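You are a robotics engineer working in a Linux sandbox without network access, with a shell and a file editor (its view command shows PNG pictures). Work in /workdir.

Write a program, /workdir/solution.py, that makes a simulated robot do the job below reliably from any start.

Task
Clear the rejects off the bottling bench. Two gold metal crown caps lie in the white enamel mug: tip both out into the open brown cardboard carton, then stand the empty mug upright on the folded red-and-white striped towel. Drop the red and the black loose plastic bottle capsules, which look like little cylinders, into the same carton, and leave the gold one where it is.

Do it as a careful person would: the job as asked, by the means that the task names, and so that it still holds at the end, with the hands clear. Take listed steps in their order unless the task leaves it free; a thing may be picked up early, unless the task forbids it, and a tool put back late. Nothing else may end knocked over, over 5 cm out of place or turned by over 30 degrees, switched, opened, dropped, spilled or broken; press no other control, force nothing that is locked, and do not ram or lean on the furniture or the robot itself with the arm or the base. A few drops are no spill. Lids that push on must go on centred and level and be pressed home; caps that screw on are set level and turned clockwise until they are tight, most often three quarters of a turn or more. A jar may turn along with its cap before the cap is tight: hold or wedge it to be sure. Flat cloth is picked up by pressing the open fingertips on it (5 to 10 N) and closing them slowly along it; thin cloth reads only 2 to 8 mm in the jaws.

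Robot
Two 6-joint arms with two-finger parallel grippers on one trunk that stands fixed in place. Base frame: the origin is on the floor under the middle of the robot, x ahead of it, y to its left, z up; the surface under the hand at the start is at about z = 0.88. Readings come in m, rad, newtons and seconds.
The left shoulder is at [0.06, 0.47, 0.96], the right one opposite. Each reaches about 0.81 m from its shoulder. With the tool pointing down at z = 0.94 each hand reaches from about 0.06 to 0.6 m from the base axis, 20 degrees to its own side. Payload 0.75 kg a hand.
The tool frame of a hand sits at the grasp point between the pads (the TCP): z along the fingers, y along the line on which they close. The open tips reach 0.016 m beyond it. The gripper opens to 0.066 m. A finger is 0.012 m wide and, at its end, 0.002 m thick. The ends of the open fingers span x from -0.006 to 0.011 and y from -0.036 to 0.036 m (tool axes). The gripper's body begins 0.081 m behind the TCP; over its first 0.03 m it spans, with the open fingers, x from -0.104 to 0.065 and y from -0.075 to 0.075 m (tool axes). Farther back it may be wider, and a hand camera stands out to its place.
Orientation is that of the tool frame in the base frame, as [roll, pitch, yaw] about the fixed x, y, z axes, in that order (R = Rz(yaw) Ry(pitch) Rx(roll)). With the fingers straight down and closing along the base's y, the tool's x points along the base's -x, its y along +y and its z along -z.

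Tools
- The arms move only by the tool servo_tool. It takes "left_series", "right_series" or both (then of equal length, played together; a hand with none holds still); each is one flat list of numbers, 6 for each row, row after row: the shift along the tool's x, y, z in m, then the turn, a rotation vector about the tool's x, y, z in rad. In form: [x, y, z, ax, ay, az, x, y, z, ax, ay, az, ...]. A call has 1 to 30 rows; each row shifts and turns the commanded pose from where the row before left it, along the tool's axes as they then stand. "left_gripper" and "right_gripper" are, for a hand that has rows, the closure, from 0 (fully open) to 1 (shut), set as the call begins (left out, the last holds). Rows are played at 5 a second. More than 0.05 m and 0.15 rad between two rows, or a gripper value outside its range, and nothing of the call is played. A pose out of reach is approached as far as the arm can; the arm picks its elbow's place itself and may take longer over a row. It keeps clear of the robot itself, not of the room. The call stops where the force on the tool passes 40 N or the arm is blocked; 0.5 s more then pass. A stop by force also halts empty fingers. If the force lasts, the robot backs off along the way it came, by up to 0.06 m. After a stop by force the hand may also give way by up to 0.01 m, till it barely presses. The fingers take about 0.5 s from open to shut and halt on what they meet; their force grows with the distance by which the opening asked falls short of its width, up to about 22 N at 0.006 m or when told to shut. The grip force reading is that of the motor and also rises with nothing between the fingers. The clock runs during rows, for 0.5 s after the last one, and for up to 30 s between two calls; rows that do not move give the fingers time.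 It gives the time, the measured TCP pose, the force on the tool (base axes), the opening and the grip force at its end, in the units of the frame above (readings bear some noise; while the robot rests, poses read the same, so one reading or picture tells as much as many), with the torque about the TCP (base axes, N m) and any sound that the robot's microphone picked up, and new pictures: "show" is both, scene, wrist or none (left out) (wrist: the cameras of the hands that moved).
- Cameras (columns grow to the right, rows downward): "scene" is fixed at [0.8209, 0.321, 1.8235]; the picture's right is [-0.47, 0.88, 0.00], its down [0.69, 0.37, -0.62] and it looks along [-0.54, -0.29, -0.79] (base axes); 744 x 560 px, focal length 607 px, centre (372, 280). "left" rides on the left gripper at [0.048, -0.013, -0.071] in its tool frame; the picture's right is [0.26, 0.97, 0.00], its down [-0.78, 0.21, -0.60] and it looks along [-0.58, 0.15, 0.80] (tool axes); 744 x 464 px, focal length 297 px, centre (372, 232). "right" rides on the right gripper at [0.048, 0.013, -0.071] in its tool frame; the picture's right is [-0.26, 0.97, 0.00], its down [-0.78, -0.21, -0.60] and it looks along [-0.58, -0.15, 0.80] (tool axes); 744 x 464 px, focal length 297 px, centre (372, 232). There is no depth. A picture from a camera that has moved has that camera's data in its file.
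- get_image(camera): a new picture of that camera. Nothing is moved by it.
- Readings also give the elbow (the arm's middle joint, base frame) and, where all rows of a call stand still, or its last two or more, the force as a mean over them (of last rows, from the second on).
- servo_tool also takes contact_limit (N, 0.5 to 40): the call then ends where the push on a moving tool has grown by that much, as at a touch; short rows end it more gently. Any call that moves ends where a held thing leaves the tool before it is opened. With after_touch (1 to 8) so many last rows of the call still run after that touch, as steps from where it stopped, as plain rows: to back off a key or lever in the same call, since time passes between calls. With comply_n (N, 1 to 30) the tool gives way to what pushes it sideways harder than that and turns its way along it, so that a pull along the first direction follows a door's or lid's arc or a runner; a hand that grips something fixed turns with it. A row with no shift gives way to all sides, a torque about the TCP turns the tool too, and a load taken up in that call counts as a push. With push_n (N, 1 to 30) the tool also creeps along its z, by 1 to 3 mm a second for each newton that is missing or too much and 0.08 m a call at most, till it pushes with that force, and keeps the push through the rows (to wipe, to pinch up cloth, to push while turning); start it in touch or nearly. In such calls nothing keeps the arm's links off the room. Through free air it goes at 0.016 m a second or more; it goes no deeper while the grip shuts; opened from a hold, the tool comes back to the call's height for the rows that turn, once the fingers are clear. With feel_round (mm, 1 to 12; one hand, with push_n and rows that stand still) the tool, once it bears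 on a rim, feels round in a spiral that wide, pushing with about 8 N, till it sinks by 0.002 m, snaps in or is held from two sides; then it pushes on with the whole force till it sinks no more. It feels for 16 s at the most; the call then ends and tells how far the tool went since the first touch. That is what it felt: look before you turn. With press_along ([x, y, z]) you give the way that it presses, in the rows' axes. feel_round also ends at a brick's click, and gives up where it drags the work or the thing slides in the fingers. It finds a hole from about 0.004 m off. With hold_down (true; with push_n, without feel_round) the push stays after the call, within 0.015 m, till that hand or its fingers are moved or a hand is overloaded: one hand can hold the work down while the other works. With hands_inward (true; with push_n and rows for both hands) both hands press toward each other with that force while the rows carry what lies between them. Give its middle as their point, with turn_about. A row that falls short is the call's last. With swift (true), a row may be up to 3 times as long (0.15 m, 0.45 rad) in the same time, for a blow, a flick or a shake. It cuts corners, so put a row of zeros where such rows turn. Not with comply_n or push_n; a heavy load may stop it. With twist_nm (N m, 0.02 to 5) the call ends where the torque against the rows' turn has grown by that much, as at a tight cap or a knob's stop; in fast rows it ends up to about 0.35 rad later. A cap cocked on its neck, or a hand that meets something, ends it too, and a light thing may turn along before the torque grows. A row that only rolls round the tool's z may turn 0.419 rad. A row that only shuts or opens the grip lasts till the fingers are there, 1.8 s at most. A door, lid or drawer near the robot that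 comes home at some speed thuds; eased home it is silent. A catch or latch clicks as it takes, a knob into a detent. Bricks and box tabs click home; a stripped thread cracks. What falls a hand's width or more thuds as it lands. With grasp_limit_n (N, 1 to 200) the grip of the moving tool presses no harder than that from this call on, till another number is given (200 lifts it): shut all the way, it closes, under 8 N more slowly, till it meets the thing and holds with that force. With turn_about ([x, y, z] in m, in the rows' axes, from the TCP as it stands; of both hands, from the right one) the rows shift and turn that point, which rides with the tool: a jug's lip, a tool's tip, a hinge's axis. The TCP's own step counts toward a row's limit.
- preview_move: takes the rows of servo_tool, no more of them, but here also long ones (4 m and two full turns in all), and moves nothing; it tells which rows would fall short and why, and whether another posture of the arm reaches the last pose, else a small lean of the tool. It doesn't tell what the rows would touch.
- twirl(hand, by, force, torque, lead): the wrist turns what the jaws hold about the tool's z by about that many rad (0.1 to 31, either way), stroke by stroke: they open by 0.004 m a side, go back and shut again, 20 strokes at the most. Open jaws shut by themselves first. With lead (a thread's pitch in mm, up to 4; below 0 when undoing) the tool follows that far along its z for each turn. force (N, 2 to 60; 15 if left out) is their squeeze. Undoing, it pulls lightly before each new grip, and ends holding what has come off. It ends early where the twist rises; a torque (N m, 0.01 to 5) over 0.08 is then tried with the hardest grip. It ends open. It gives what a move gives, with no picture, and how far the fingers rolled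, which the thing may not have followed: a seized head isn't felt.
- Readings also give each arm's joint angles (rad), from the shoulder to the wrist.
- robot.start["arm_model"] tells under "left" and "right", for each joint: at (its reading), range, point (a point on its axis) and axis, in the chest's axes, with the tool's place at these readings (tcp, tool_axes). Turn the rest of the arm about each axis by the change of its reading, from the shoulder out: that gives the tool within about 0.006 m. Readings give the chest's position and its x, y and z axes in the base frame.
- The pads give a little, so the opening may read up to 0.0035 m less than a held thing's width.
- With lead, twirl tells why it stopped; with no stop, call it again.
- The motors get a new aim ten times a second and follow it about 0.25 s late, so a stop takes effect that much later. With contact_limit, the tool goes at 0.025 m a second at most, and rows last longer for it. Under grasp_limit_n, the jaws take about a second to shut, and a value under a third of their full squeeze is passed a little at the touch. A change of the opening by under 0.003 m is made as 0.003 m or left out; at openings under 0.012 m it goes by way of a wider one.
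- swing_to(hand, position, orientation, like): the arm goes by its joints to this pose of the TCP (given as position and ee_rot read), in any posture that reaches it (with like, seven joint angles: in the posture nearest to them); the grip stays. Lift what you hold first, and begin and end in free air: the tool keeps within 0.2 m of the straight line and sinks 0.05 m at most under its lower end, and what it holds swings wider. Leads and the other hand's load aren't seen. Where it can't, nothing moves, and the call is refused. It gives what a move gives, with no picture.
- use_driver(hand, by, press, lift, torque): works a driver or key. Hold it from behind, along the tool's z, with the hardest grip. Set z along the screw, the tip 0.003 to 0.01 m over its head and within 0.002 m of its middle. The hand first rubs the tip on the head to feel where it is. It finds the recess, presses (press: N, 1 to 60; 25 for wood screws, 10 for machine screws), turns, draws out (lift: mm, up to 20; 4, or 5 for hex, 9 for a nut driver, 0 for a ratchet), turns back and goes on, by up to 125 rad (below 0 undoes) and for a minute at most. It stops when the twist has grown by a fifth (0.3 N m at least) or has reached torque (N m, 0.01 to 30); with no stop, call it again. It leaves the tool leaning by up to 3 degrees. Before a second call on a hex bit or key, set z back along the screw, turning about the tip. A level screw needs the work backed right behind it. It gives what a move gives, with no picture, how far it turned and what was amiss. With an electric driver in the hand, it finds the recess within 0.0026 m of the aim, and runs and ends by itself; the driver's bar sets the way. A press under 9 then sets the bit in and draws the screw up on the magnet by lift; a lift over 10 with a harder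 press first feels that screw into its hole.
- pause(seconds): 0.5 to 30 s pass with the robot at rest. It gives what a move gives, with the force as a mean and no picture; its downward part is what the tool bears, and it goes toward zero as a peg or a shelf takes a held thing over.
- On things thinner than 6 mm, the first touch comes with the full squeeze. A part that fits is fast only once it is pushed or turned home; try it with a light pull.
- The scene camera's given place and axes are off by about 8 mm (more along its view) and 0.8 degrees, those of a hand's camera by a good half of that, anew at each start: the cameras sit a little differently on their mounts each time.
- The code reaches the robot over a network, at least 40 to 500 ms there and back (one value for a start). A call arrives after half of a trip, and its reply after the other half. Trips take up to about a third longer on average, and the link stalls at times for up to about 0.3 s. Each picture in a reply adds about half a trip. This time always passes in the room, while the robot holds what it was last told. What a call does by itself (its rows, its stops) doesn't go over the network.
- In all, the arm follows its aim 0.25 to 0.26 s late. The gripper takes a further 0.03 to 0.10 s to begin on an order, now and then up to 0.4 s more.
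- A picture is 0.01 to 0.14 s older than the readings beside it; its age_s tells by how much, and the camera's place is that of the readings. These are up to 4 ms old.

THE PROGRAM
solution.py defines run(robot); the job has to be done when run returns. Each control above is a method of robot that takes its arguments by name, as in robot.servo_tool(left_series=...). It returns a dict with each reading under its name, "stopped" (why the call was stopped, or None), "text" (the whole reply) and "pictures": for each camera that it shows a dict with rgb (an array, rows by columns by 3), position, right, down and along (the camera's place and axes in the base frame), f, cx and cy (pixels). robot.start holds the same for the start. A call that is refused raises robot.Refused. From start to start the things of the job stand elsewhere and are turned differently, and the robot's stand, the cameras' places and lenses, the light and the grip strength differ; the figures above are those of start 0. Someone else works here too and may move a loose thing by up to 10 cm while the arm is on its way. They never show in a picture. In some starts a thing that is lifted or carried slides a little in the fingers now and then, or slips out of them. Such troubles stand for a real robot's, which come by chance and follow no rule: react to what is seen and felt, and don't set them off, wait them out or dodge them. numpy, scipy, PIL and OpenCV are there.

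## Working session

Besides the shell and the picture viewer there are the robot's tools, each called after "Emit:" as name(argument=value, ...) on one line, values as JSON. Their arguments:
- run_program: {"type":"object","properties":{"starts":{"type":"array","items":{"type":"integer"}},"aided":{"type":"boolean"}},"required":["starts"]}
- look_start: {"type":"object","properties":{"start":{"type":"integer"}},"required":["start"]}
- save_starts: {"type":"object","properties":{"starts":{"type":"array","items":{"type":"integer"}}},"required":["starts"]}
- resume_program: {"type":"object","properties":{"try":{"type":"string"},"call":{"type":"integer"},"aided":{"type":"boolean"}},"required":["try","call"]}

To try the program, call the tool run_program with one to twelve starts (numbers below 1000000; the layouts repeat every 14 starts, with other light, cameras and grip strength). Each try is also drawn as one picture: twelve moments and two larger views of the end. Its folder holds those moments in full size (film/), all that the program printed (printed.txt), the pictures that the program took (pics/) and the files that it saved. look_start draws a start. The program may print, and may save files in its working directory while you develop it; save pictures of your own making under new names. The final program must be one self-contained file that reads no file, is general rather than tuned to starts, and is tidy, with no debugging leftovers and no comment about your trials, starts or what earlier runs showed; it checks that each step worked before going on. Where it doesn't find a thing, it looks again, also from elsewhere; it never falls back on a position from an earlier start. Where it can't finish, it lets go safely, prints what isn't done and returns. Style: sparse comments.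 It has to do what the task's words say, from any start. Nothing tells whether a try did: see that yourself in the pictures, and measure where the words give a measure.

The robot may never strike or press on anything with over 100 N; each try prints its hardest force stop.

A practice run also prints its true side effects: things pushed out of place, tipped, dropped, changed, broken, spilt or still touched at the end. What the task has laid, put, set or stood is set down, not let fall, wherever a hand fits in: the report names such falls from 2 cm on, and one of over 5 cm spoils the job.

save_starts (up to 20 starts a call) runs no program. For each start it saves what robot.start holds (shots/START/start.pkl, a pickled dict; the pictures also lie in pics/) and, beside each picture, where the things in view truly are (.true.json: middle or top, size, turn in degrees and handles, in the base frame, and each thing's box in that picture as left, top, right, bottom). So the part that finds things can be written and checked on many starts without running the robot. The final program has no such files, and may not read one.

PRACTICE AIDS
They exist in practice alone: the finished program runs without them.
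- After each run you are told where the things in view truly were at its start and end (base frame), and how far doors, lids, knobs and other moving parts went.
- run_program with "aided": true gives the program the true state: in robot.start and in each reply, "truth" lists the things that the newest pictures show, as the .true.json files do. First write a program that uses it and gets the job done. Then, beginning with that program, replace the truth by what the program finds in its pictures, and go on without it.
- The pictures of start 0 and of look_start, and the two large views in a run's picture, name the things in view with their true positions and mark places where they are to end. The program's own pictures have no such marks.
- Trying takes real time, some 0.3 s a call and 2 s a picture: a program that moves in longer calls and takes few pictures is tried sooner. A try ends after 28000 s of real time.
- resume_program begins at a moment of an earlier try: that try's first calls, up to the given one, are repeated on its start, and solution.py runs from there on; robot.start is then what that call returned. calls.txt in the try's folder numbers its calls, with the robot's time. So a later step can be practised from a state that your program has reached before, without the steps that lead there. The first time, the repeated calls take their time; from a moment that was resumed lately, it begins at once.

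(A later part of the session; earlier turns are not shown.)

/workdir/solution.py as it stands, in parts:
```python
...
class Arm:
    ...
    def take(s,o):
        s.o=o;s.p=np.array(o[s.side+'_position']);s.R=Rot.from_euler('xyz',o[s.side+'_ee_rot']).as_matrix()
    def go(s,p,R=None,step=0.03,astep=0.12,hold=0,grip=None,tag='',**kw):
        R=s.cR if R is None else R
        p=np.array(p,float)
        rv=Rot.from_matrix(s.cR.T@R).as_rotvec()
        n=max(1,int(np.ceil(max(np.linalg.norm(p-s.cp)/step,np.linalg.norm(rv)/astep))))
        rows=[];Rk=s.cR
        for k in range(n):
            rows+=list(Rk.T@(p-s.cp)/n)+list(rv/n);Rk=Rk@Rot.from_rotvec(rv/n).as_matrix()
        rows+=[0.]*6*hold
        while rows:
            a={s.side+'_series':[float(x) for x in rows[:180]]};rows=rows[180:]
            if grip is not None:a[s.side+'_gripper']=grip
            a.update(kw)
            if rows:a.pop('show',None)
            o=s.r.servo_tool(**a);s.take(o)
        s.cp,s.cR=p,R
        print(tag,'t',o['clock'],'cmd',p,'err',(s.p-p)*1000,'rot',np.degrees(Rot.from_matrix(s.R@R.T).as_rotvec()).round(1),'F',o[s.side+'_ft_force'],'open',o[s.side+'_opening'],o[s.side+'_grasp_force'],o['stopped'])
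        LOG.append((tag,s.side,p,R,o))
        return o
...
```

View /workdir/runs/002_start1/film.png

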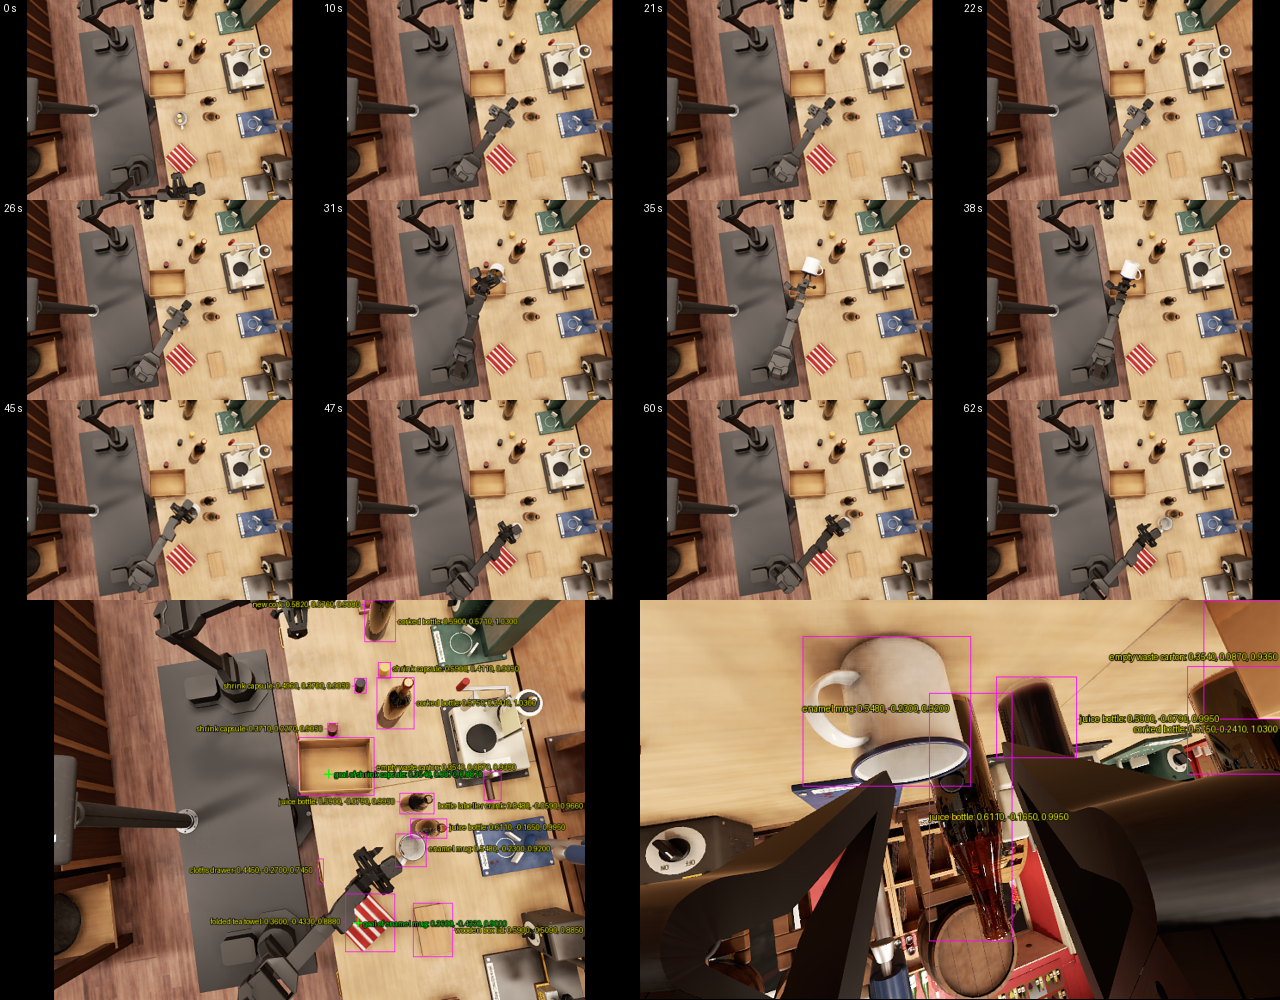

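```bash
cd /workdir; cat > dev/show.py <<'E'
import sys,cv2,numpy as np,glob,os
def sheet(ims,out,cols=4,w=372):
    t=[]
    for name,im in ims:
        h=int(w*464/744) if all(i.shape[0]==464 for _,i in ims) else int(w*560/744)
        s=min(w/im.shape[1],h/im.shape[0]);r=cv2.resize(im,None,fx=s,fy=s,interpolation=cv2.INTER_AREA if s<1 else cv2.INTER_CUBIC)
        c=np.zeros((h,w,3),np.uint8);c[:r.shape[0],:r.shape[1]]=r[:h,:w]
        cv2.putText(c,str(name),(3,14),0,.45,(0,0,0),3);cv2.putText(c,str(name),(3,14),0,.45,(0,255,0),1);t.append(c)
    while len(t)%cols:t.append(t[0]*0)
    cv2.imwrite(out,np.vstack([np.hstack(t[i:i+cols]) for i in range(0,len(t),cols)]))
if __name__=='__main__':
    cols=int(sys.argv[1]);fs=sys.argv[2:]
    sheet([(os.path.basename(f),cv2.imread(f)) for f in fs],'/tmp/a.png',cols,min(744,1400//cols))
E
python3 - <<'E'
import pickle,sys,cv2
sys.path.insert(0,'dev');from show import sheet
L=pickle.load(open('runs/002_start1/log.pkl','rb'))
ims=[]
for tag,side,p,R,o in L:
    if tag.startswith('c') or tag=='back':
        print(tag,o['right_joint angles'],[l for l in o['text'].split('\n') if not l.startswith(('left_','right_','chest','clock'))])
    if 'right' in o.get('pictures',{}): ims.append((tag,o['pictures']['right']['rgb'][...,::-1].copy()))
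sheet(ims[:12],'/tmp/a.png',3,470)
E
```

```text
c45 [1.086, 0.63, 0.0, 0.471, -0.016, 1.288, -0.787] ["right joints allow a turn about the tool's z of: [3.84, -2.269]"]
c80 [1.093, 0.414, 0.0, 1.251, -0.077, 0.14, -1.508] ["right joints allow a turn about the tool's z of: [4.712, -1.571]"]
c100 [1.087, 0.412, 0.0, 1.424, 0.0, -0.422, -1.585] ["right joints allow a turn about the tool's z of: [4.538, -1.396]"]
c110 [1.087, 0.476, 0.0, 1.435, 0.003, -0.674, -1.588] ["right joints allow a turn about the tool's z of: [4.538, -1.396]"]
c120 [1.087, 0.564, 0.0, 1.412, -0.005, -0.895, -1.58] ["right joints allow a turn about the tool's z of: [4.538, -1.396]"]
c130 [1.087, 0.667, 0.0, 1.33, -0.005, -1.091, -1.581] ["right joints allow a turn about the tool's z of: [4.538, -1.396]"]
c45 [1.152, 0.424, 0.0, 1.272, 1.922, -0.236, -3.046] ['right hand out of reach, approached as far as the arm can: row 9 (row 9: joint 6 at its end (1 is at the shoulder); short by 0.001 m and 0.122 rad)', "right joints allow a turn about the tool's z of: [6.109, 0.0]"]
back [0.84, 0.215, 0.0, 1.588, 2.841, -0.709, -2.88] ["right joints allow a turn about the tool's z of: [5.934, -0.175]"]
```

View /tmp/a.png

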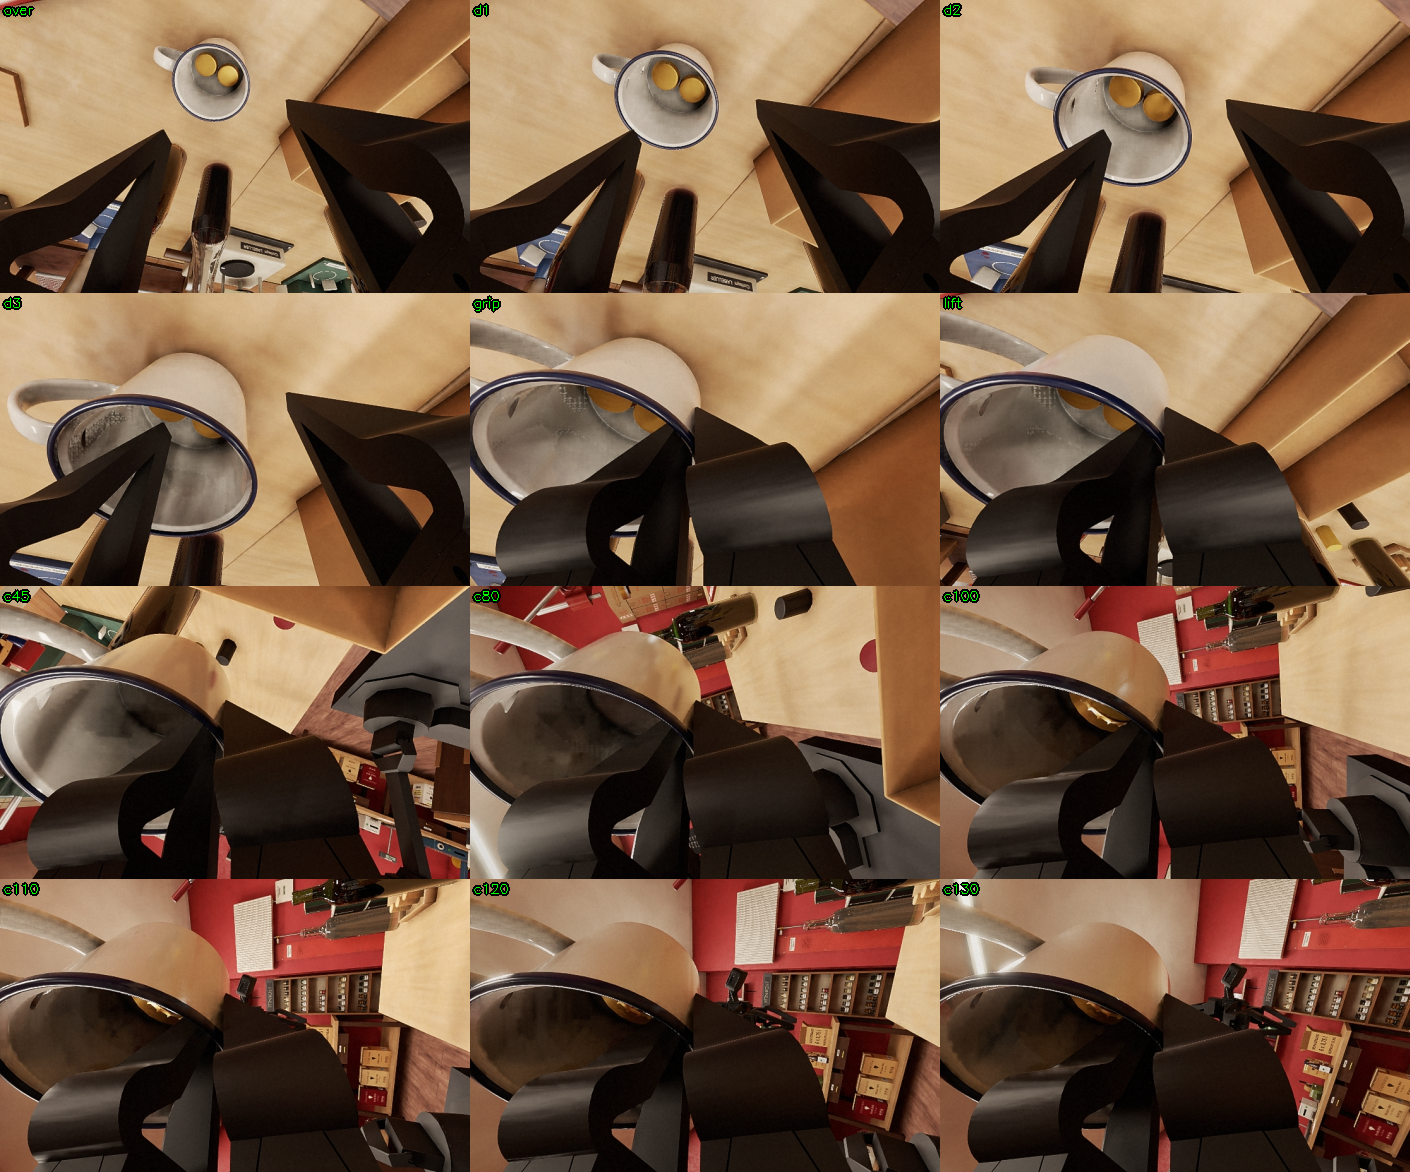

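```bash
cd /workdir; cat > dev/base0.py <<'E'
import numpy as np, pickle, cv2
from scipy.spatial.transform import Rotation as Rot
np.set_printoptions(precision=4,suppress=True,linewidth=200)
LOG=[]
D=np.radians
def down(az,lean=0,roll=0):
    R=Rot.from_euler('z',az)*Rot.from_euler('y',np.pi-lean)*Rot.from_euler('z',roll)
    return R.as_matrix()
class Arm:
    def __init__(s,robot,side):
        s.r=robot;s.side=side;s.take(robot.start);s.cp=s.p.copy();s.cR=s.R.copy()
        s.sh=np.array([.06,.47 if side=='left' else -.47,.96]);s.lean=0;s.roll=0
    def take(s,o):
        s.o=o;s.p=np.array(o[s.side+'_position']);s.R=Rot.from_euler('xyz',o[s.side+'_ee_rot']).as_matrix()
    def az(s,p): return np.arctan2(p[1]-s.sh[1],p[0]-s.sh[0])
    def fr(s,p,lean,roll): return down(s.az(p),lean,roll)
    def go(s,p,lean=None,roll=None,step=0.03,astep=0.1,hold=0,grip=None,tag='',**kw):
        lean=s.lean if lean is None else lean;roll=s.roll if roll is None else roll
        p=np.array(p,float)
        n=max(1,int(np.ceil(max(np.linalg.norm(p-s.cp)/step,(np.hypot(lean-s.lean,roll-s.roll)+abs(s.az(p)-s.az(s.cp)))/astep))))
        rows=[];Rk=s.cR;pk=s.cp
        for k in range(1,n+1):
            t=k/n;q=s.cp+(p-s.cp)*t;R=s.fr(q,s.lean+(lean-s.lean)*t,s.roll+(roll-s.roll)*t)
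            rows+=list(Rk.T@(q-pk))+list(Rot.from_matrix(Rk.T@R).as_rotvec());Rk=R;pk=q
        rows+=[0.]*6*hold
        while rows:
            a={s.side+'_series':[float(x) for x in rows[:180]]};rows=rows[180:]
            if grip is not None:a[s.side+'_gripper']=grip
            a.update(kw)
            if rows:a.pop('show',None)
            o=s.r.servo_tool(**a);s.take(o)
        s.cp,s.cR,s.lean,s.roll=p,R,lean,roll
        s.rep(tag,o)
        if o['stopped']: s.cp,s.cR=s.p.copy(),s.R.copy()
        return o
    def rep(s,tag,o):
        p,R=s.cp,s.cR
        ex=[l for l in o['text'].split('\n') if not l.startswith(('left_','right_','chest','clock')) and 'allow a turn' not in l]
        print(tag,'t',o['clock'],'err',((s.p-p)*1000).round(1),'rot',np.degrees(Rot.from_matrix(s.R@R.T).as_rotvec()).round(1),'F',o[s.side+'_ft_force'],'open',o[s.side+'_opening'],o[s.side+'_grasp_force'],'q',np.round(o[s.side+'_joint angles'],2)[[3,4,5,6]],ex)
        LOG.append((tag,s.side,p,R,o))
    def settle(s,p,n=2,**kw):
        for i in range(n):
            o=s.go(s.cp+(p-s.p),hold=1,tag=kw.get('tag','')+' settle',show=kw.get('show','none') if i==n-1 else 'none')
        return o
TR={}
def thing(o,name):
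    return [t for t in o['truth'] if t['name']==name]
E
cat > dev/e2.py <<'E'
def run(robot):
    a=Arm(robot,'right');b=Arm(robot,'left')
    mug=np.array(thing(robot.start,'enamel mug')[0]['centre']);car=np.array(thing(robot.start,'empty waste carton')[0]['centre']);tow=np.array(thing(robot.start,'folded tea towel')[0]['centre'])
    LOG.append(('start','right',a.cp,a.cR,robot.start))
    roll=D(-20)
    g=mug.copy()
    for i in range(3): g=mug+a.fr(g,0,roll)[:,1]*0.041
    g[2]=0.945
    o=a.go(g+[0,0,.16],0,roll,tag='over',show='both',hold=2)
    m2=np.array(thing(o,'enamel mug')[0]['centre']);g=g+m2-mug;print('moved',m2-mug)
    a.go(g+[0,0,.10],tag='d1',show='wrist',hold=2)
    a.go(g+[0,0,.055],tag='d2',hold=1);a.settle(g+[0,0,.055],tag='d2',show='wrist')
    a.go(a.cp-[0,0,.055],tag='d3',hold=1,grip=.3,step=.015);a.settle(g,tag='d3',show='wrist')
    a.go(a.cp,grip=1,hold=4,tag='grip',show='wrist')
    a.go(g+[0,0,.2],tag='lift',show='both')
    az2=a.az(car)
    u=np.array([np.cos(az2),np.sin(az2),0]);v=np.array([-u[1],u[0],0])
    q=car-u*.03+v*.028;q[2]=1.2
    a.go(q,D(50),D(45),tag='c50',show='both')
    q=q+u*0.04
    for an in (95,105,110,115,120,125,135):
        o=a.go(q,D(an),tag='c%d'%an,show='both' if an in (95,115,135) else 'wrist',hold=2)
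        print([t['centre'] for t in thing(o,'crown cap')],[(t['centre'],t['tilt']) for t in thing(o,'enamel mug')])
    a.go(q-u*.04,D(50),tag='c50')
    a.go(g+[0,0,.2],0,roll,tag='back',show='both')
    for i in range(3): g=tow+a.fr(g,0,roll)[:,1]*0.041
    g[2]=.945+.017
    a.go(g+[0,0,.15],tag='tow',show='both')
    a.go(g+[0,0,.03],tag='tow2',hold=1);a.settle(g+[0,0,.03],show='both',tag='tow2')
    for i in range(10): o=a.go(a.cp-[0,0,.005],tag='dn',hold=2,show='wrist');print(a.p[2]-g[2],o['right_mean force'],[(t['centre'],t['tilt']) for t in thing(o,'enamel mug')])
    a.go(a.cp,grip=0.4,hold=3,tag='open',show='wrist')
    a.go(a.cp+[0,0,.08],tag='up',show='wrist')
    a.go(a.cp+[0,0,.08],tag='up2',show='both',grip=0)
    caps={tuple(t['centre']) for t in thing(robot.start,'shrink capsule')}
    for c in sorted(caps)[:2]:
        c=np.array(c);lean=D(20)
        g=c+[0,0,.008];z=b.fr(g,lean,0)[:,2]
        b.go([b.cp[0],b.cp[1],1.15],tag='l up')
        b.go(g-z*.2,lean,0,tag='cover',show='both',hold=2,grip=0)
        b.go(g-z*.11,tag='cd1',show='wrist',hold=2)
        b.go(g-z*.055,tag='cd2',hold=1);b.settle(g-z*.055,tag='cd2',show='wrist')
        b.go(b.cp+z*.055,tag='cd3',hold=1,step=.015);b.settle(g,tag='cd3',show='wrist')
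        b.go(b.cp,grip=1,hold=6,tag='cgrip',show='wrist',grasp_limit_n=10)
        b.go(g-z*.2,tag='clift',show='wrist')
        q=car.copy();q[2]=1.1
        b.go(q,D(35),tag='ccar',show='both')
        b.go(q-[0,0,.08],tag='ccar2',show='wrist')
        b.go(b.cp,grip=.1,hold=4,tag='cdrop',show='wrist')
        b.go(q+[0,0,.05],tag='cup',show='both',grip=0)
        b.go([.3,.4,1.15],lean,tag='cback')
    pickle.dump(LOG,open('log.pkl','wb'))
E
cat dev/base0.py dev/e2.py > solution.py
```

```text
(no output)
```

Emit:
run_program(starts=[4], aided=true)

```text
start 4: the program ran to its end; ended at 119 s after 69 calls; force stops 0; side effects: none; picture: runs/003_start4/film.png
truly, at the start (base frame, m): enamel mug middle [0.45, -0.171, 0.92], turned -90.0 degrees; empty waste carton middle [0.365, 0.07, 0.935], turned 86.0 degrees; crown cap middle [0.45, -0.173, 0.887], turned -90.0 degrees; folded tea towel middle [0.446, -0.424, 0.888], turned -151.0 degrees; shrink capsule middle [0.387, 0.257, 0.905], turned -52.0 degrees; shrink capsule middle [0.5, 0.428, 0.905], turned 145.0 degrees; corked bottle middle [0.64, 0.574, 1.03], turned -90.0 degrees; shrink capsule middle [0.64, 0.414, 0.905], turned -90.0 degrees; corked bottle middle [0.625, 0.244, 1.03], turned -90.0 degrees; wooden box lid middle [0.64, -0.506, 0.885], turned -90.0 degrees
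truly, at the end (base frame, m): enamel mug middle [0.438, -0.433, 0.937], turned -145.0 degrees; empty waste carton middle [0.365, 0.07, 0.935], turned 86.0 degrees; crown cap middle [0.327, 0.081, 0.892], turned 164.0 degrees; crown cap middle [0.317, 0.06, 0.887], turned -169.0 degrees; folded tea towel middle [0.446, -0.424, 0.888], turned -151.0 degrees; shrink capsule middle [0.406, 0.04, 0.902], turned -124.0 degrees; shrink capsule middle [0.386, 0.164, 0.902], turned 76.0 degrees; wooden box lid middle [0.64, -0.506, 0.885], turned -90.0 degrees; juice bottle middle [0.64, -0.176, 0.995], turned -90.0 degrees; corked bottle middle [0.625, 0.244, 1.03], turned -90.0 degrees; juice bottle middle [0.64, -0.076, 0.995], turned -90.0 degrees; corked bottle middle [0.64, 0.574, 1.03], turned -90.0 degrees; shrink capsule middle [0.64, 0.414, 0.905], turned -90.0 degrees; stoppers drawer middle [0.495, -0.59, 0.745], slid to 0.0 (shut 0.0, open 0.315)
truly, parts that move: stoppers drawer slides from 0 (shut) to 315 (open) mm: 0 at the start, 0 to 0 on the way, 0 at the end; sprung label roller slides from 0 (shut) to 22 (open) mm: -0 at the start, -0 to -0 on the way, -0 at the end
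] open 0.0318 8.4 q [ 1.44 -0.01  1.02  0.  ] []
ccar2 t 82.7 err [-1.1  0.4  5.1] rot [ 0.5 -0.4 -0. ] F [0.3, -0.6, 5.8] open 0.0318 8.1 q [ 1.66 -0.02  0.76  0.01] []
cdrop t 85.0 err [-1.5  0.5  4. ] rot [ 0.4 -0.1 -0.1] F [-0.7, 0.0, 0.9] open 0.0597 0.1 q [ 1.66 -0.01  0.75  0.01] ['heard: thud']
cup t 86.6 err [-0.4  0.7 -4.1] rot [ 0.7 -0.3  0.1] F [-9.3, 12.4, -9.5] open 0.0658 0.1 q [ 1.25 -0.02  1.17  0.  ] []
cback t 89.6 err [ 5.7 -1.8 -1.6] rot [ 0.4  0.  -0.3] F [9.6, -4.6, 7.1] open 0.0658 0.1 q [ 1.8  -0.    1.52 -0.  ] []
l up t 90.4 err [ 5.6 -0.7 -1.8] rot [ 0.3  0.1 -0.1] F [9.7, -4.2, 7.1] open 0.0658 0.0 q [ 1.8  -0.    1.52 -0.  ] []
cover t 92.4 err [-2.6 -0.2 -1.4] rot [ 0.3  0.1 -0.3] F [-12.1, 0.1, -6.4] open 0.0658 0.1 q [ 1.68 -0.    1.3  -0.  ] []
cd1 t 94.2 err [-1.9  1.3  3.9] rot [ 0.2 -0.5 -0.4] F [0.2, 0.5, 6.7] open 0.0658 0.1 q [ 1.83 -0.    1.02 -0.01] []
cd2 t 95.4 err [-0.8  0.3  2.5] rot [ 0.1 -0.5 -0.2] F [0.8, 0.7, 7.1] open 0.0658 0.2 q [ 1.88 -0.    0.86 -0.  ] []
cd2 settle t 96.4 err [-0.9  0.5  2.7] rot [ 0.2 -0.4 -0.3] F [0.8, 0.6, 7.0] open 0.0658 0.0 q [ 1.88 -0.    0.86 -0.  ] []
cd2 settle t 97.4 err [-0.8  0.6  2.2] rot [ 0.2 -0.3 -0.2] F [-5.2, 0.8, 3.0] open 0.0658 0.2 q [ 1.88 -0.    0.86 -0.  ] []
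cd3 t 99.0 err [0.4 0.1 4.4] rot [ 0.1 -0.5 -0.3] F [0.5, -0.1, 6.7] open 0.0658 0.0 q [ 1.9  -0.    0.72 -0.  ] []
cd3 settle t 100.0 err [ 0.1 -0.2  3.2] rot [ 0.2 -0.4 -0.3] F [2.6, 0.1, 7.0] open 0.0658 0.1 q [ 1.91 -0.    0.71 -0.  ] []
cd3 settle t 100.9 err [-0.3 -0.5  1.8] rot [ 0.3 -0.4 -0.3] F [-3.6, -0.8, 0.9] open 0.0658 0.1 q [ 1.91 -0.    0.71 -0.  ] []
cgrip t 105.0 err [-0.9 -0.3  1.4] rot [ 0.  -0.1 -0.1] F [-2.7, -1.1, 3.4] open 0.0318 7.7 q [ 1.91  0.    0.71 -0.  ] []
clift t 107.5 err [ 0.5  0.  -8.5] rot [ 0.4  1.5 -0.1] F [9.2, 1.4, -0.3] open 0.0315 8.7 q [ 1.67 -0.    1.3   0.  ] []
ccar t 110.7 err [-2.1  6.2 -3.6] rot [1.  0.2 0.2] F [-7.9, 10.7, -5.3] open 0.0315 8.4 q [ 1.46 -0.01  1.    0.  ] []
ccar2 t 111.9 err [ 0.1 -0.5  1.7] rot [ 0.4 -0.4 -0.3] F [0.1, -1.8, 6.3] open 0.0315 8.6 q [ 1.66 -0.01  0.74  0.  ] []
cdrop t 114.2 err [-0.4 -0.8  1. ] rot [ 0.2 -0.3 -0.2] F [0.5, -2.0, 0.8] open 0.0595 0.0 q [ 1.67 -0.01  0.74  0.  ] []
cup t 115.9 err [ 0.4  1.5 -4.4] rot [ 0.9 -0.1  0.3] F [-8.4, 11.4, -10.7] open 0.0655 0.1 q [ 1.25 -0.01  1.18  0.  ] []
cback t 118.9 err [ 4.9 -2.8 -1.6] rot [ 0.4  0.2 -0.3] F [9.5, -4.3, 6.7] open 0.0655 0.2 q [ 1.8  -0.    1.52  0.  ] []
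```

```bash
cd /workdir; cut -c1-190 runs/003_start4/printed.txt | head -66 | grep -v '^dn'; grep '^dn' runs/003_start4/printed.txt | cut -c1-100
python3 - <<'E'
import pickle,sys,cv2
sys.path.insert(0,'dev');from show import sheet
L=pickle.load(open('runs/003_start4/log.pkl','rb'))
ims=[];seen=set()
for tag,side,p,R,o in L:
    if side in o.get('pictures',{}) and tag not in seen and tag not in('start','c105','c110','c120','c125','c50','d1','lift','grip','dn'): ims.append((tag,o['pictures'][side]['rgb'][...,::-1].copy()));seen.add(tag)
sheet(ims[:24],'/tmp/a.png',4,350)
E
```

```text
over t 3.4 err [-1.8  0.8  0.1] rot [-0.2 -0.1 -0.2] F [-19.5, -18.0, -14.6] open 0.066 0.1 q [ 0.69 -0.    1.95 -0.34] []
moved [0. 0. 0.]
d1 t 5.1 err [  1.4   3.4 -16.8] rot [-1.7  1.5  0.1] F [19.6, 18.8, 7.9] open 0.066 0.0 q [ 1.01 -0.    1.7  -0.35] []
d2 t 6.3 err [ -1.5   1.3 -17.4] rot [-1.7  1.5  0.2] F [18.1, 17.0, 4.6] open 0.066 0.1 q [ 1.19 -0.    1.54 -0.35] []
d2 settle t 7.2 err [ -1.1   0.2 -20.9] rot [-1.8  1.5  0.3] F [-0.5, 0.0, -8.9] open 0.066 0.1 q [ 1.15 -0.    1.58 -0.35] []
d2 settle t 8.2 err [ -0.3  -0.7 -20.1] rot [-1.6  1.4  0.1] F [-1.1, -2.3, -9.0] open 0.066 0.0 q [ 1.14 -0.    1.6  -0.35] []
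d3 t 9.8 err [ 1.4  0.5 -3.2] rot [-1.   0.3  0.2] F [6.9, 6.4, 5.2] open 0.046 0.0 q [ 1.26 -0.01  1.45 -0.35] []
d3 settle t 10.8 err [ 1.4  0.  -2.5] rot [-0.9  0.2  0. ] F [6.8, 5.8, 5.0] open 0.046 0.1 q [ 1.32 -0.01  1.39 -0.35] []
d3 settle t 11.8 err [ 1.3 -0.4 -2. ] rot [-0.9  0.2  0. ] F [6.0, 5.6, 4.3] open 0.046 0.1 q [ 1.32 -0.01  1.39 -0.35] []
grip t 13.6 err [ 1.  -0.2 -2.2] rot [-0.9  0.3 -0.1] F [2.0, 2.0, 3.4] open 0.003 32.9 q [ 1.32 -0.01  1.39 -0.35] []
lift t 15.8 err [  9.    8.8 -18.2] rot [ 1.1 -1.6  0. ] F [-10.4, -9.0, -19.5] open 0.0027 33.5 q [ 0.27 -0.    2.15 -0.35] ['right hand out of reach, approached as far as the arm can: row 
c50 t 20.2 err [  3.9   8.2 -41.3] rot [-3.2  0.8  0.1] F [12.9, 24.6, 11.1] open 0.0027 32.9 q [ 0.94 -0.01  1.02  0.78] []
c95 t 22.9 err [ -2.1   0.4 -16.5] rot [-1.2  0.   0.1] F [-0.5, -0.1, 5.3] open 0.0027 32.8 q [ 1.51  0.   -0.28  0.77] []
[[0.4, 0.134, 1.131], [0.385, 0.155, 1.138]] [([0.366, 0.128, 1.141], 100)]
c105 t 24.3 err [ -2.5   1.2 -15.9] rot [-1.  -0.   0.2] F [-0.2, 1.9, 5.2] open 0.0027 32.9 q [ 1.56 -0.   -0.55  0.78] []
[[0.381, 0.121, 1.128], [0.37, 0.129, 1.133]] [([0.365, 0.135, 1.148], 110)]
c110 t 25.5 err [ -1.6   1.6 -15.1] rot [-1.  -0.3  0.2] F [-0.4, 2.4, 6.4] open 0.0027 32.8 q [ 1.56 -0.01 -0.68  0.78] ['heard: thud']
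[] [([0.365, 0.139, 1.153], 115)]
c115 t 26.8 err [ -1.3   0.6 -16.3] rot [-1. -0. -0.] F [0.6, -1.0, 4.1] open 0.0027 32.8 q [ 1.56 -0.   -0.8   0.78] []
[[0.327, 0.081, 0.892], [0.318, 0.06, 0.887]] [([0.365, 0.14, 1.155], 120)]
c120 t 28.0 err [ -1.5   1.3 -22.3] rot [-1.7 -0.   0.1] F [-8.4, -14.7, 0.3] open 0.0027 33.2 q [ 1.55 -0.01 -0.92  0.78] []
[[0.327, 0.081, 0.892], [0.318, 0.06, 0.887]] [([0.365, 0.143, 1.153], 124)]
c125 t 29.2 err [ -1.6   1.1 -21.8] rot [-1.7 -0.   0.2] F [-9.0, -14.5, 0.4] open 0.0027 33.0 q [ 1.52 -0.01 -1.03  0.78] []
[[0.327, 0.081, 0.892], [0.318, 0.06, 0.887]] [([0.364, 0.145, 1.158], 129)]
c135 t 30.6 err [ -0.8   1.8 -22. ] rot [-1.6  0.2 -0. ] F [-7.9, -15.8, 1.8] open 0.0025 33.1 q [ 1.43 -0.01 -1.22  0.78] []
[[0.327, 0.081, 0.892], [0.318, 0.06, 0.887]] [([0.363, 0.149, 1.164], 137)]
c50 t 34.3 err [ -0.4   0.2 -20.7] rot [-0.8 -0.2 -0.2] F [-8.4, -18.8, -13.3] open 0.0025 33.3 q [ 0.97 -0.01  0.99  0.79] []
back t 38.6 err [ -1.6   1.  -14.5] rot [-0.3 -0.4 -0. ] F [-16.4, -15.8, -15.2] open 0.0025 32.6 q [ 0.42 -0.01  2.12 -0.35] []
tow t 41.1 err [  2.4   2.2 -25.3] rot [-0.5  1.6  0.3] F [18.1, 4.5, 6.6] open 0.0025 33.1 q [ 1.38 -0.    1.71 -0.35] []
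tow2 t 42.8 err [ 1.8 -0.4 -8.2] rot [-0.1 -0.3  0. ] F [2.7, 0.9, 5.1] open 0.0025 32.9 q [ 1.73 -0.    1.33 -0.35] []
tow2 settle t 43.7 err [  0.6  -1.1 -15.7] rot [-0.1  0.6 -0.1] F [-9.4, -2.3, -8.0] open 0.0025 32.7 q [ 1.73 -0.    1.35 -0.35] []
tow2 settle t 44.7 err [ -0.   -1.9 -18.4] rot [-0.3  0.8 -0.2] F [-8.0, -2.2, -8.6] open 0.0025 33.0 q [ 1.72 -0.    1.36 -0.35] []
0.026600000000000068 [4.76, 1.02, 2.65] [([0.436, -0.434, 0.959], 3)]
0.023299999999999987 [4.7, 0.83, 4.4] [([0.436, -0.434, 0.955], 3)]
0.01770000000000005 [3.71, 0.63, 5.13] [([0.435, -0.434, 0.95], 3)]
0.01429999999999998 [2.74, -0.25, 5.03] [([0.435, -0.434, 0.946], 3)]
0.010600000000000054 [1.99, -0.38, 5.61] [([0.435, -0.433, 0.942], 3)]
0.006099999999999994 [1.4, -0.12, 5.48] [([0.435, -0.433, 0.938], 3)]
0.0046000000000000485 [6.31, 1.76, 16.58] [([0.436, -0.432, 0.937], 3)]
0.0041999999999999815 [8.33, 2.58, 22.22] [([0.437, -0.432, 0.938], 2)]
0.0035000000000000586 [7.22, 2.97, 28.66] [([0.437, -0.432, 0.938], 2)]
0.0030999999999999917 [6.62, 1.89, 33.89] [([0.437, -0.431, 0.938], 3)]
open t 58.4 err [ 0.1  0.2 -9.5] rot [ 0.  -0.4 -0. ] F [1.8, 0.5, 5.7] open 0.0395 0.0 q [ 1.82 -0.    1.21 -0.35] []
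up t 59.6 err [ -0.   -0.4 -25.7] rot [-0.4  1.5 -0.2] F [2.4, 0.5, -7.6] open 0.0395 0.0 q [ 1.64 -0.    1.45 -0.35] []
up2 t 60.9 err [  2.2  -0.3 -22.6] rot [-0.3  0.8 -0.3] F [-5.7, -1.4, -7.9] open 0.066 0.1 q [ 1.37 -0.    1.72 -0.35] []
l up t 61.7 err [ 1.5 -0.2 -0.2] rot [-0.1  0.6  0.3] F [7.4, 1.2, 9.6] open 0.066 0.0 q [1.61 0.   1.88 0.  ] []
cover t 64.7 err [-1.   1.9  1.2] rot [ 0.2 -0.4  0.2] F [0.0, 2.1, 5.0] open 0.066 0.2 q [ 1.83 -0.01  1.31  0.  ] []
cd1 t 66.5 err [-0.4  1.5  0.8] rot [ 0.2 -0.4  0.1] F [-0.1, -0.9, 7.1] open 0.066 0.1 q [ 2.01 -0.01  1.01  0.  ] []
cd2 t 67.8 err [ 1.5 -0.7  2.2] rot [ 0.2 -0.5  0.3] F [1.4, 0.5, 7.3] open 0.066 0.0 q [ 2.06 -0.01  0.84  0.01] []
cd2 settle t 68.7 err [ 1.2 -0.4  0.9] rot [ 0.3 -0.3  0.3] F [0.8, -2.0, 6.4] open 0.066 0.1 q [ 2.07 -0.01  0.83  0.01] []
cd2 settle t 69.7 err [ 0.9 -0.1 -0.5] rot [ 0.3 -0.3  0.3] F [0.3, 0.9, 0.3] open 0.066 0.1 q [ 2.07 -0.01  0.83  0.01] []
cd3 t 71.3 err [-0.8  0.6  3.2] rot [ 0.2 -0.3  0. ] F [-0.1, -1.7, 6.9] open 0.066 0.2 q [ 2.11 -0.01  0.67  0.01] []
cd3 settle t 72.3 err [-2.8  1.5  2.1] rot [0.4 0.  0. ] F [-5.3, 2.5, 5.1] open 0.066 0.0 q [ 2.11 -0.01  0.67  0.01] []
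cd3 settle t 73.2 err [-3.7  2.7 -0.9] rot [0.5 0.1 0.1] F [-9.3, 5.6, 0.2] open 0.066 0.1 q [ 2.1  -0.01  0.67  0.01] []
cgrip t 77.3 err [-1.5  1.2  0. ] rot [ 0.3 -0.2 -0.2] F [-0.7, -0.4, 4.0] open 0.0318 8.0 q [ 2.1  -0.01  0.66  0.  ] []
clift t 79.3 err [  2.8  -1.5 -11.8] rot [1.2 1.2 0.1] F [2.9, -0.8, -7.5] open 0.0318 8.8 q [ 1.84 -0.01  1.3   0.  ] []
dn t 46.0 err [  1.3  -1.6 -14.1] rot [-0.1  0.4 -0.1] F [3.3, 0.7, 3.0] open 0.0025 33.2 q [ 1.72 -
dn t 47.2 err [  1.2  -1.4 -12.4] rot [-0.1  0.2 -0.1] F [5.3, 1.3, 4.5] open 0.0025 32.7 q [ 1.73 -
dn t 48.4 err [  0.7  -1.6 -13. ] rot [-0.   0.1 -0.1] F [4.2, 0.1, 5.3] open 0.0025 33.2 q [ 1.75 -
dn t 49.6 err [ -0.   -1.3 -11.4] rot [-0.  -0.1 -0.1] F [2.2, -1.0, 5.3] open 0.0025 32.5 q [ 1.76 
dn t 50.8 err [ -0.1  -1.3 -10.1] rot [ 0.  -0.2 -0.1] F [1.4, -0.8, 5.4] open 0.0025 32.8 q [ 1.77 
dn t 52.0 err [ 0.8 -1.  -9.6] rot [ 0.  -0.2 -0.1] F [1.7, 0.0, 4.5] open 0.0025 33.3 q [ 1.78 -0. 
dn t 53.2 err [ 2.1 -0.2 -6.1] rot [ 0.2 -0.8 -0.2] F [5.6, 2.4, 16.3] open 0.0025 33.0 q [ 1.78 -0.
dn t 54.4 err [ 3.5  0.7 -1.5] rot [ 0.3 -1.4 -0.1] F [8.7, 3.1, 22.5] open 0.0025 32.4 q [ 1.78 -0.
dn t 55.6 err [4.2 1.1 2.8] rot [ 0.4 -2.  -0.1] F [6.8, 2.6, 27.5] open 0.0025 33.4 q [ 1.79 -0.   
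dn t 56.8 err [4.5 1.5 7.4] rot [ 0.4 -2.6 -0.1] F [7.3, 1.3, 33.4] open 0.0025 32.8 q [ 1.8  -0.   
```

View /tmp/a.png

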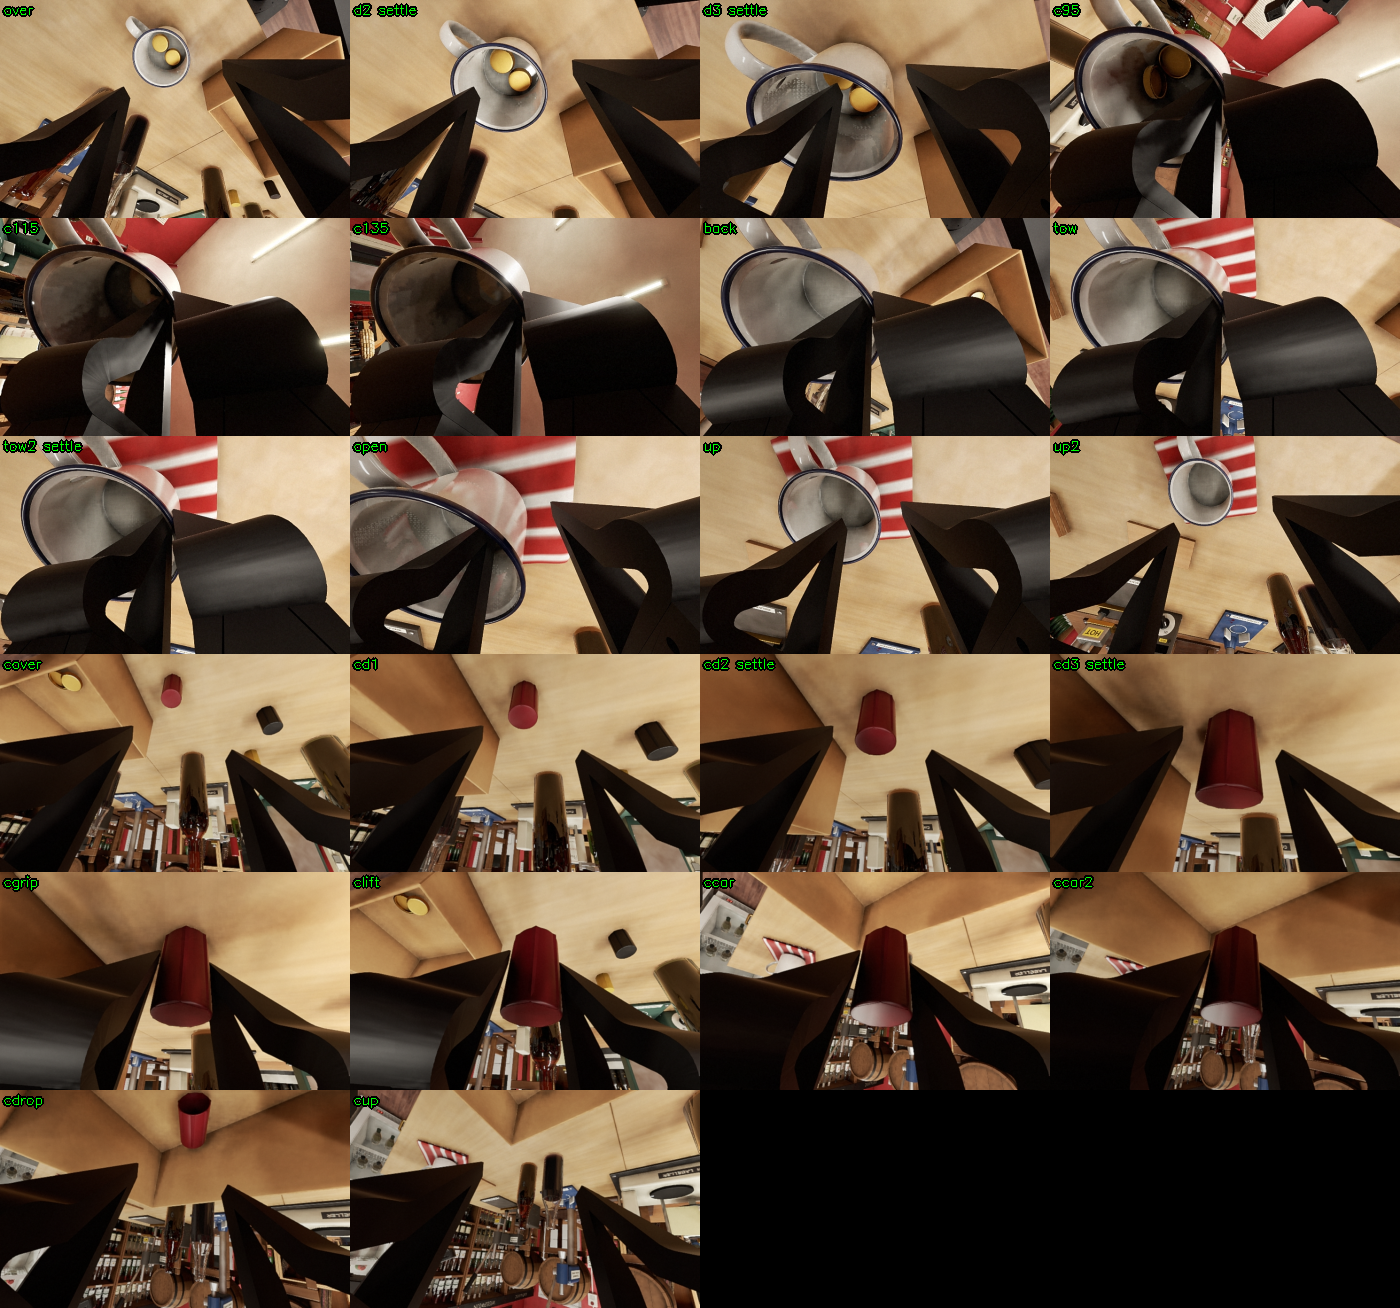

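Emit:
save_starts(starts=[20,21,22,23,24,25,26,27,28,29,30,31,32,33,34,35,36,37,38,39])

```text
shots/20: start.pkl, pics/000_scene.true.json, pics/000_right.true.json, pics/000_left.true.json
shots/21: start.pkl, pics/000_scene.true.json, pics/000_right.true.json, pics/000_left.true.json
shots/22: start.pkl, pics/000_scene.true.json, pics/000_right.true.json, pics/000_left.true.json
shots/23: start.pkl, pics/000_scene.true.json, pics/000_right.true.json, pics/000_left.true.json
shots/24: start.pkl, pics/000_scene.true.json, pics/000_right.true.json, pics/000_left.true.json
shots/25: start.pkl, pics/000_scene.true.json, pics/000_right.true.json, pics/000_left.true.json
shots/26: start.pkl, pics/000_scene.true.json, pics/000_right.true.json, pics/000_left.true.json
shots/27: start.pkl, pics/000_scene.true.json, pics/000_right.true.json, pics/000_left.true.json
shots/28: start.pkl, pics/000_scene.true.json, pics/000_right.true.json, pics/000_left.true.json
shots/29: start.pkl, pics/000_scene.true.json, pics/000_right.true.json, pics/000_left.true.json
shots/30: start.pkl, pics/000_scene.true.json, pics/000_right.true.json, pics/000_left.true.json
shots/31: start.pkl, pics/000_scene.true.json, pics/000_right.true.json, pics/000_left.true.json
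shots/32: start.pkl, pics/000_scene.true.json, pics/000_right.true.json, pics/000_left.true.json
shots/33: start.pkl, pics/000_scene.true.json, pics/000_right.true.json, pics/000_left.true.json
shots/34: start.pkl, pics/000_scene.true.json, pics/000_right.true.json, pics/000_left.true.json
shots/35: start.pkl, pics/000_scene.true.json, pics/000_right.true.json, pics/000_left.true.json
shots/36: start.pkl, pics/000_scene.true.json, pics/000_right.true.json, pics/000_left.true.json
shots/37: start.pkl, pics/000_scene.true.json, pics/000_right.true.json, pics/000_left.true.json
shots/38: start.pkl, pics/000_scene.true.json, pics/000_right.true.json, pics/000_left.true.json
shots/39: start.pkl, pics/000_scene.true.json, pics/000_right.true.json, pics/000_left.true.json
```

Emit:
save_starts(starts=[40,41,42,43,44,45,46,47,48,49,50,51,52,53,54,55,56,57,58,59])

```text
shots/40: start.pkl, pics/000_scene.true.json, pics/000_right.true.json, pics/000_left.true.json
shots/41: start.pkl, pics/000_scene.true.json, pics/000_right.true.json, pics/000_left.true.json
shots/42: start.pkl, pics/000_scene.true.json, pics/000_right.true.json, pics/000_left.true.json
shots/43: start.pkl, pics/000_scene.true.json, pics/000_right.true.json, pics/000_left.true.json
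shots/44: start.pkl, pics/000_scene.true.json, pics/000_right.true.json, pics/000_left.true.json
shots/45: start.pkl, pics/000_scene.true.json, pics/000_right.true.json, pics/000_left.true.json
shots/46: start.pkl, pics/000_scene.true.json, pics/000_right.true.json, pics/000_left.true.json
shots/47: start.pkl, pics/000_scene.true.json, pics/000_right.true.json, pics/000_left.true.json
shots/48: start.pkl, pics/000_scene.true.json, pics/000_right.true.json, pics/000_left.true.json
shots/49: start.pkl, pics/000_scene.true.json, pics/000_right.true.json, pics/000_left.true.json
shots/50: start.pkl, pics/000_scene.true.json, pics/000_right.true.json, pics/000_left.true.json
shots/51: start.pkl, pics/000_scene.true.json, pics/000_right.true.json, pics/000_left.true.json
shots/52: start.pkl, pics/000_scene.true.json, pics/000_right.true.json, pics/000_left.true.json
shots/53: start.pkl, pics/000_scene.true.json, pics/000_right.true.json, pics/000_left.true.json
shots/54: start.pkl, pics/000_scene.true.json, pics/000_right.true.json, pics/000_left.true.json
shots/55: start.pkl, pics/000_scene.true.json, pics/000_right.true.json, pics/000_left.true.json
shots/56: start.pkl, pics/000_scene.true.json, pics/000_right.true.json, pics/000_left.true.json
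shots/57: start.pkl, pics/000_scene.true.json, pics/000_right.true.json, pics/000_left.true.json
shots/58: start.pkl, pics/000_scene.true.json, pics/000_right.true.json, pics/000_left.true.json
shots/59: start.pkl, pics/000_scene.true.json, pics/000_right.true.json, pics/000_left.true.json
```

Emit:
save_starts(starts=[60,61,62,63,64,65,66,67,68,69,70,71,72,73,74,75,76,77,78,79])

```text
shots/60: start.pkl, pics/000_scene.true.json, pics/000_right.true.json, pics/000_left.true.json
shots/61: start.pkl, pics/000_scene.true.json, pics/000_right.true.json, pics/000_left.true.json
shots/62: start.pkl, pics/000_scene.true.json, pics/000_right.true.json, pics/000_left.true.json
shots/63: start.pkl, pics/000_scene.true.json, pics/000_right.true.json, pics/000_left.true.json
shots/64: start.pkl, pics/000_scene.true.json, pics/000_right.true.json, pics/000_left.true.json
shots/65: start.pkl, pics/000_scene.true.json, pics/000_right.true.json, pics/000_left.true.json
shots/66: start.pkl, pics/000_scene.true.json, pics/000_right.true.json, pics/000_left.true.json
shots/67: start.pkl, pics/000_scene.true.json, pics/000_right.true.json, pics/000_left.true.json
shots/68: start.pkl, pics/000_scene.true.json, pics/000_right.true.json, pics/000_left.true.json
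shots/69: start.pkl, pics/000_scene.true.json, pics/000_right.true.json, pics/000_left.true.json
shots/70: start.pkl, pics/000_scene.true.json, pics/000_right.true.json, pics/000_left.true.json
shots/71: start.pkl, pics/000_scene.true.json, pics/000_right.true.json, pics/000_left.true.json
shots/72: start.pkl, pics/000_scene.true.json, pics/000_right.true.json, pics/000_left.true.json
shots/73: start.pkl, pics/000_scene.true.json, pics/000_right.true.json, pics/000_left.true.json
shots/74: start.pkl, pics/000_scene.true.json, pics/000_right.true.json, pics/000_left.true.json
shots/75: start.pkl, pics/000_scene.true.json, pics/000_right.true.json, pics/000_left.true.json
shots/76: start.pkl, pics/000_scene.true.json, pics/000_right.true.json, pics/000_left.true.json
shots/77: start.pkl, pics/000_scene.true.json, pics/000_right.true.json, pics/000_left.true.json
shots/78: start.pkl, pics/000_scene.true.json, pics/000_right.true.json, pics/000_left.true.json
shots/79: start.pkl, pics/000_scene.true.json, pics/000_right.true.json, pics/000_left.true.json
```

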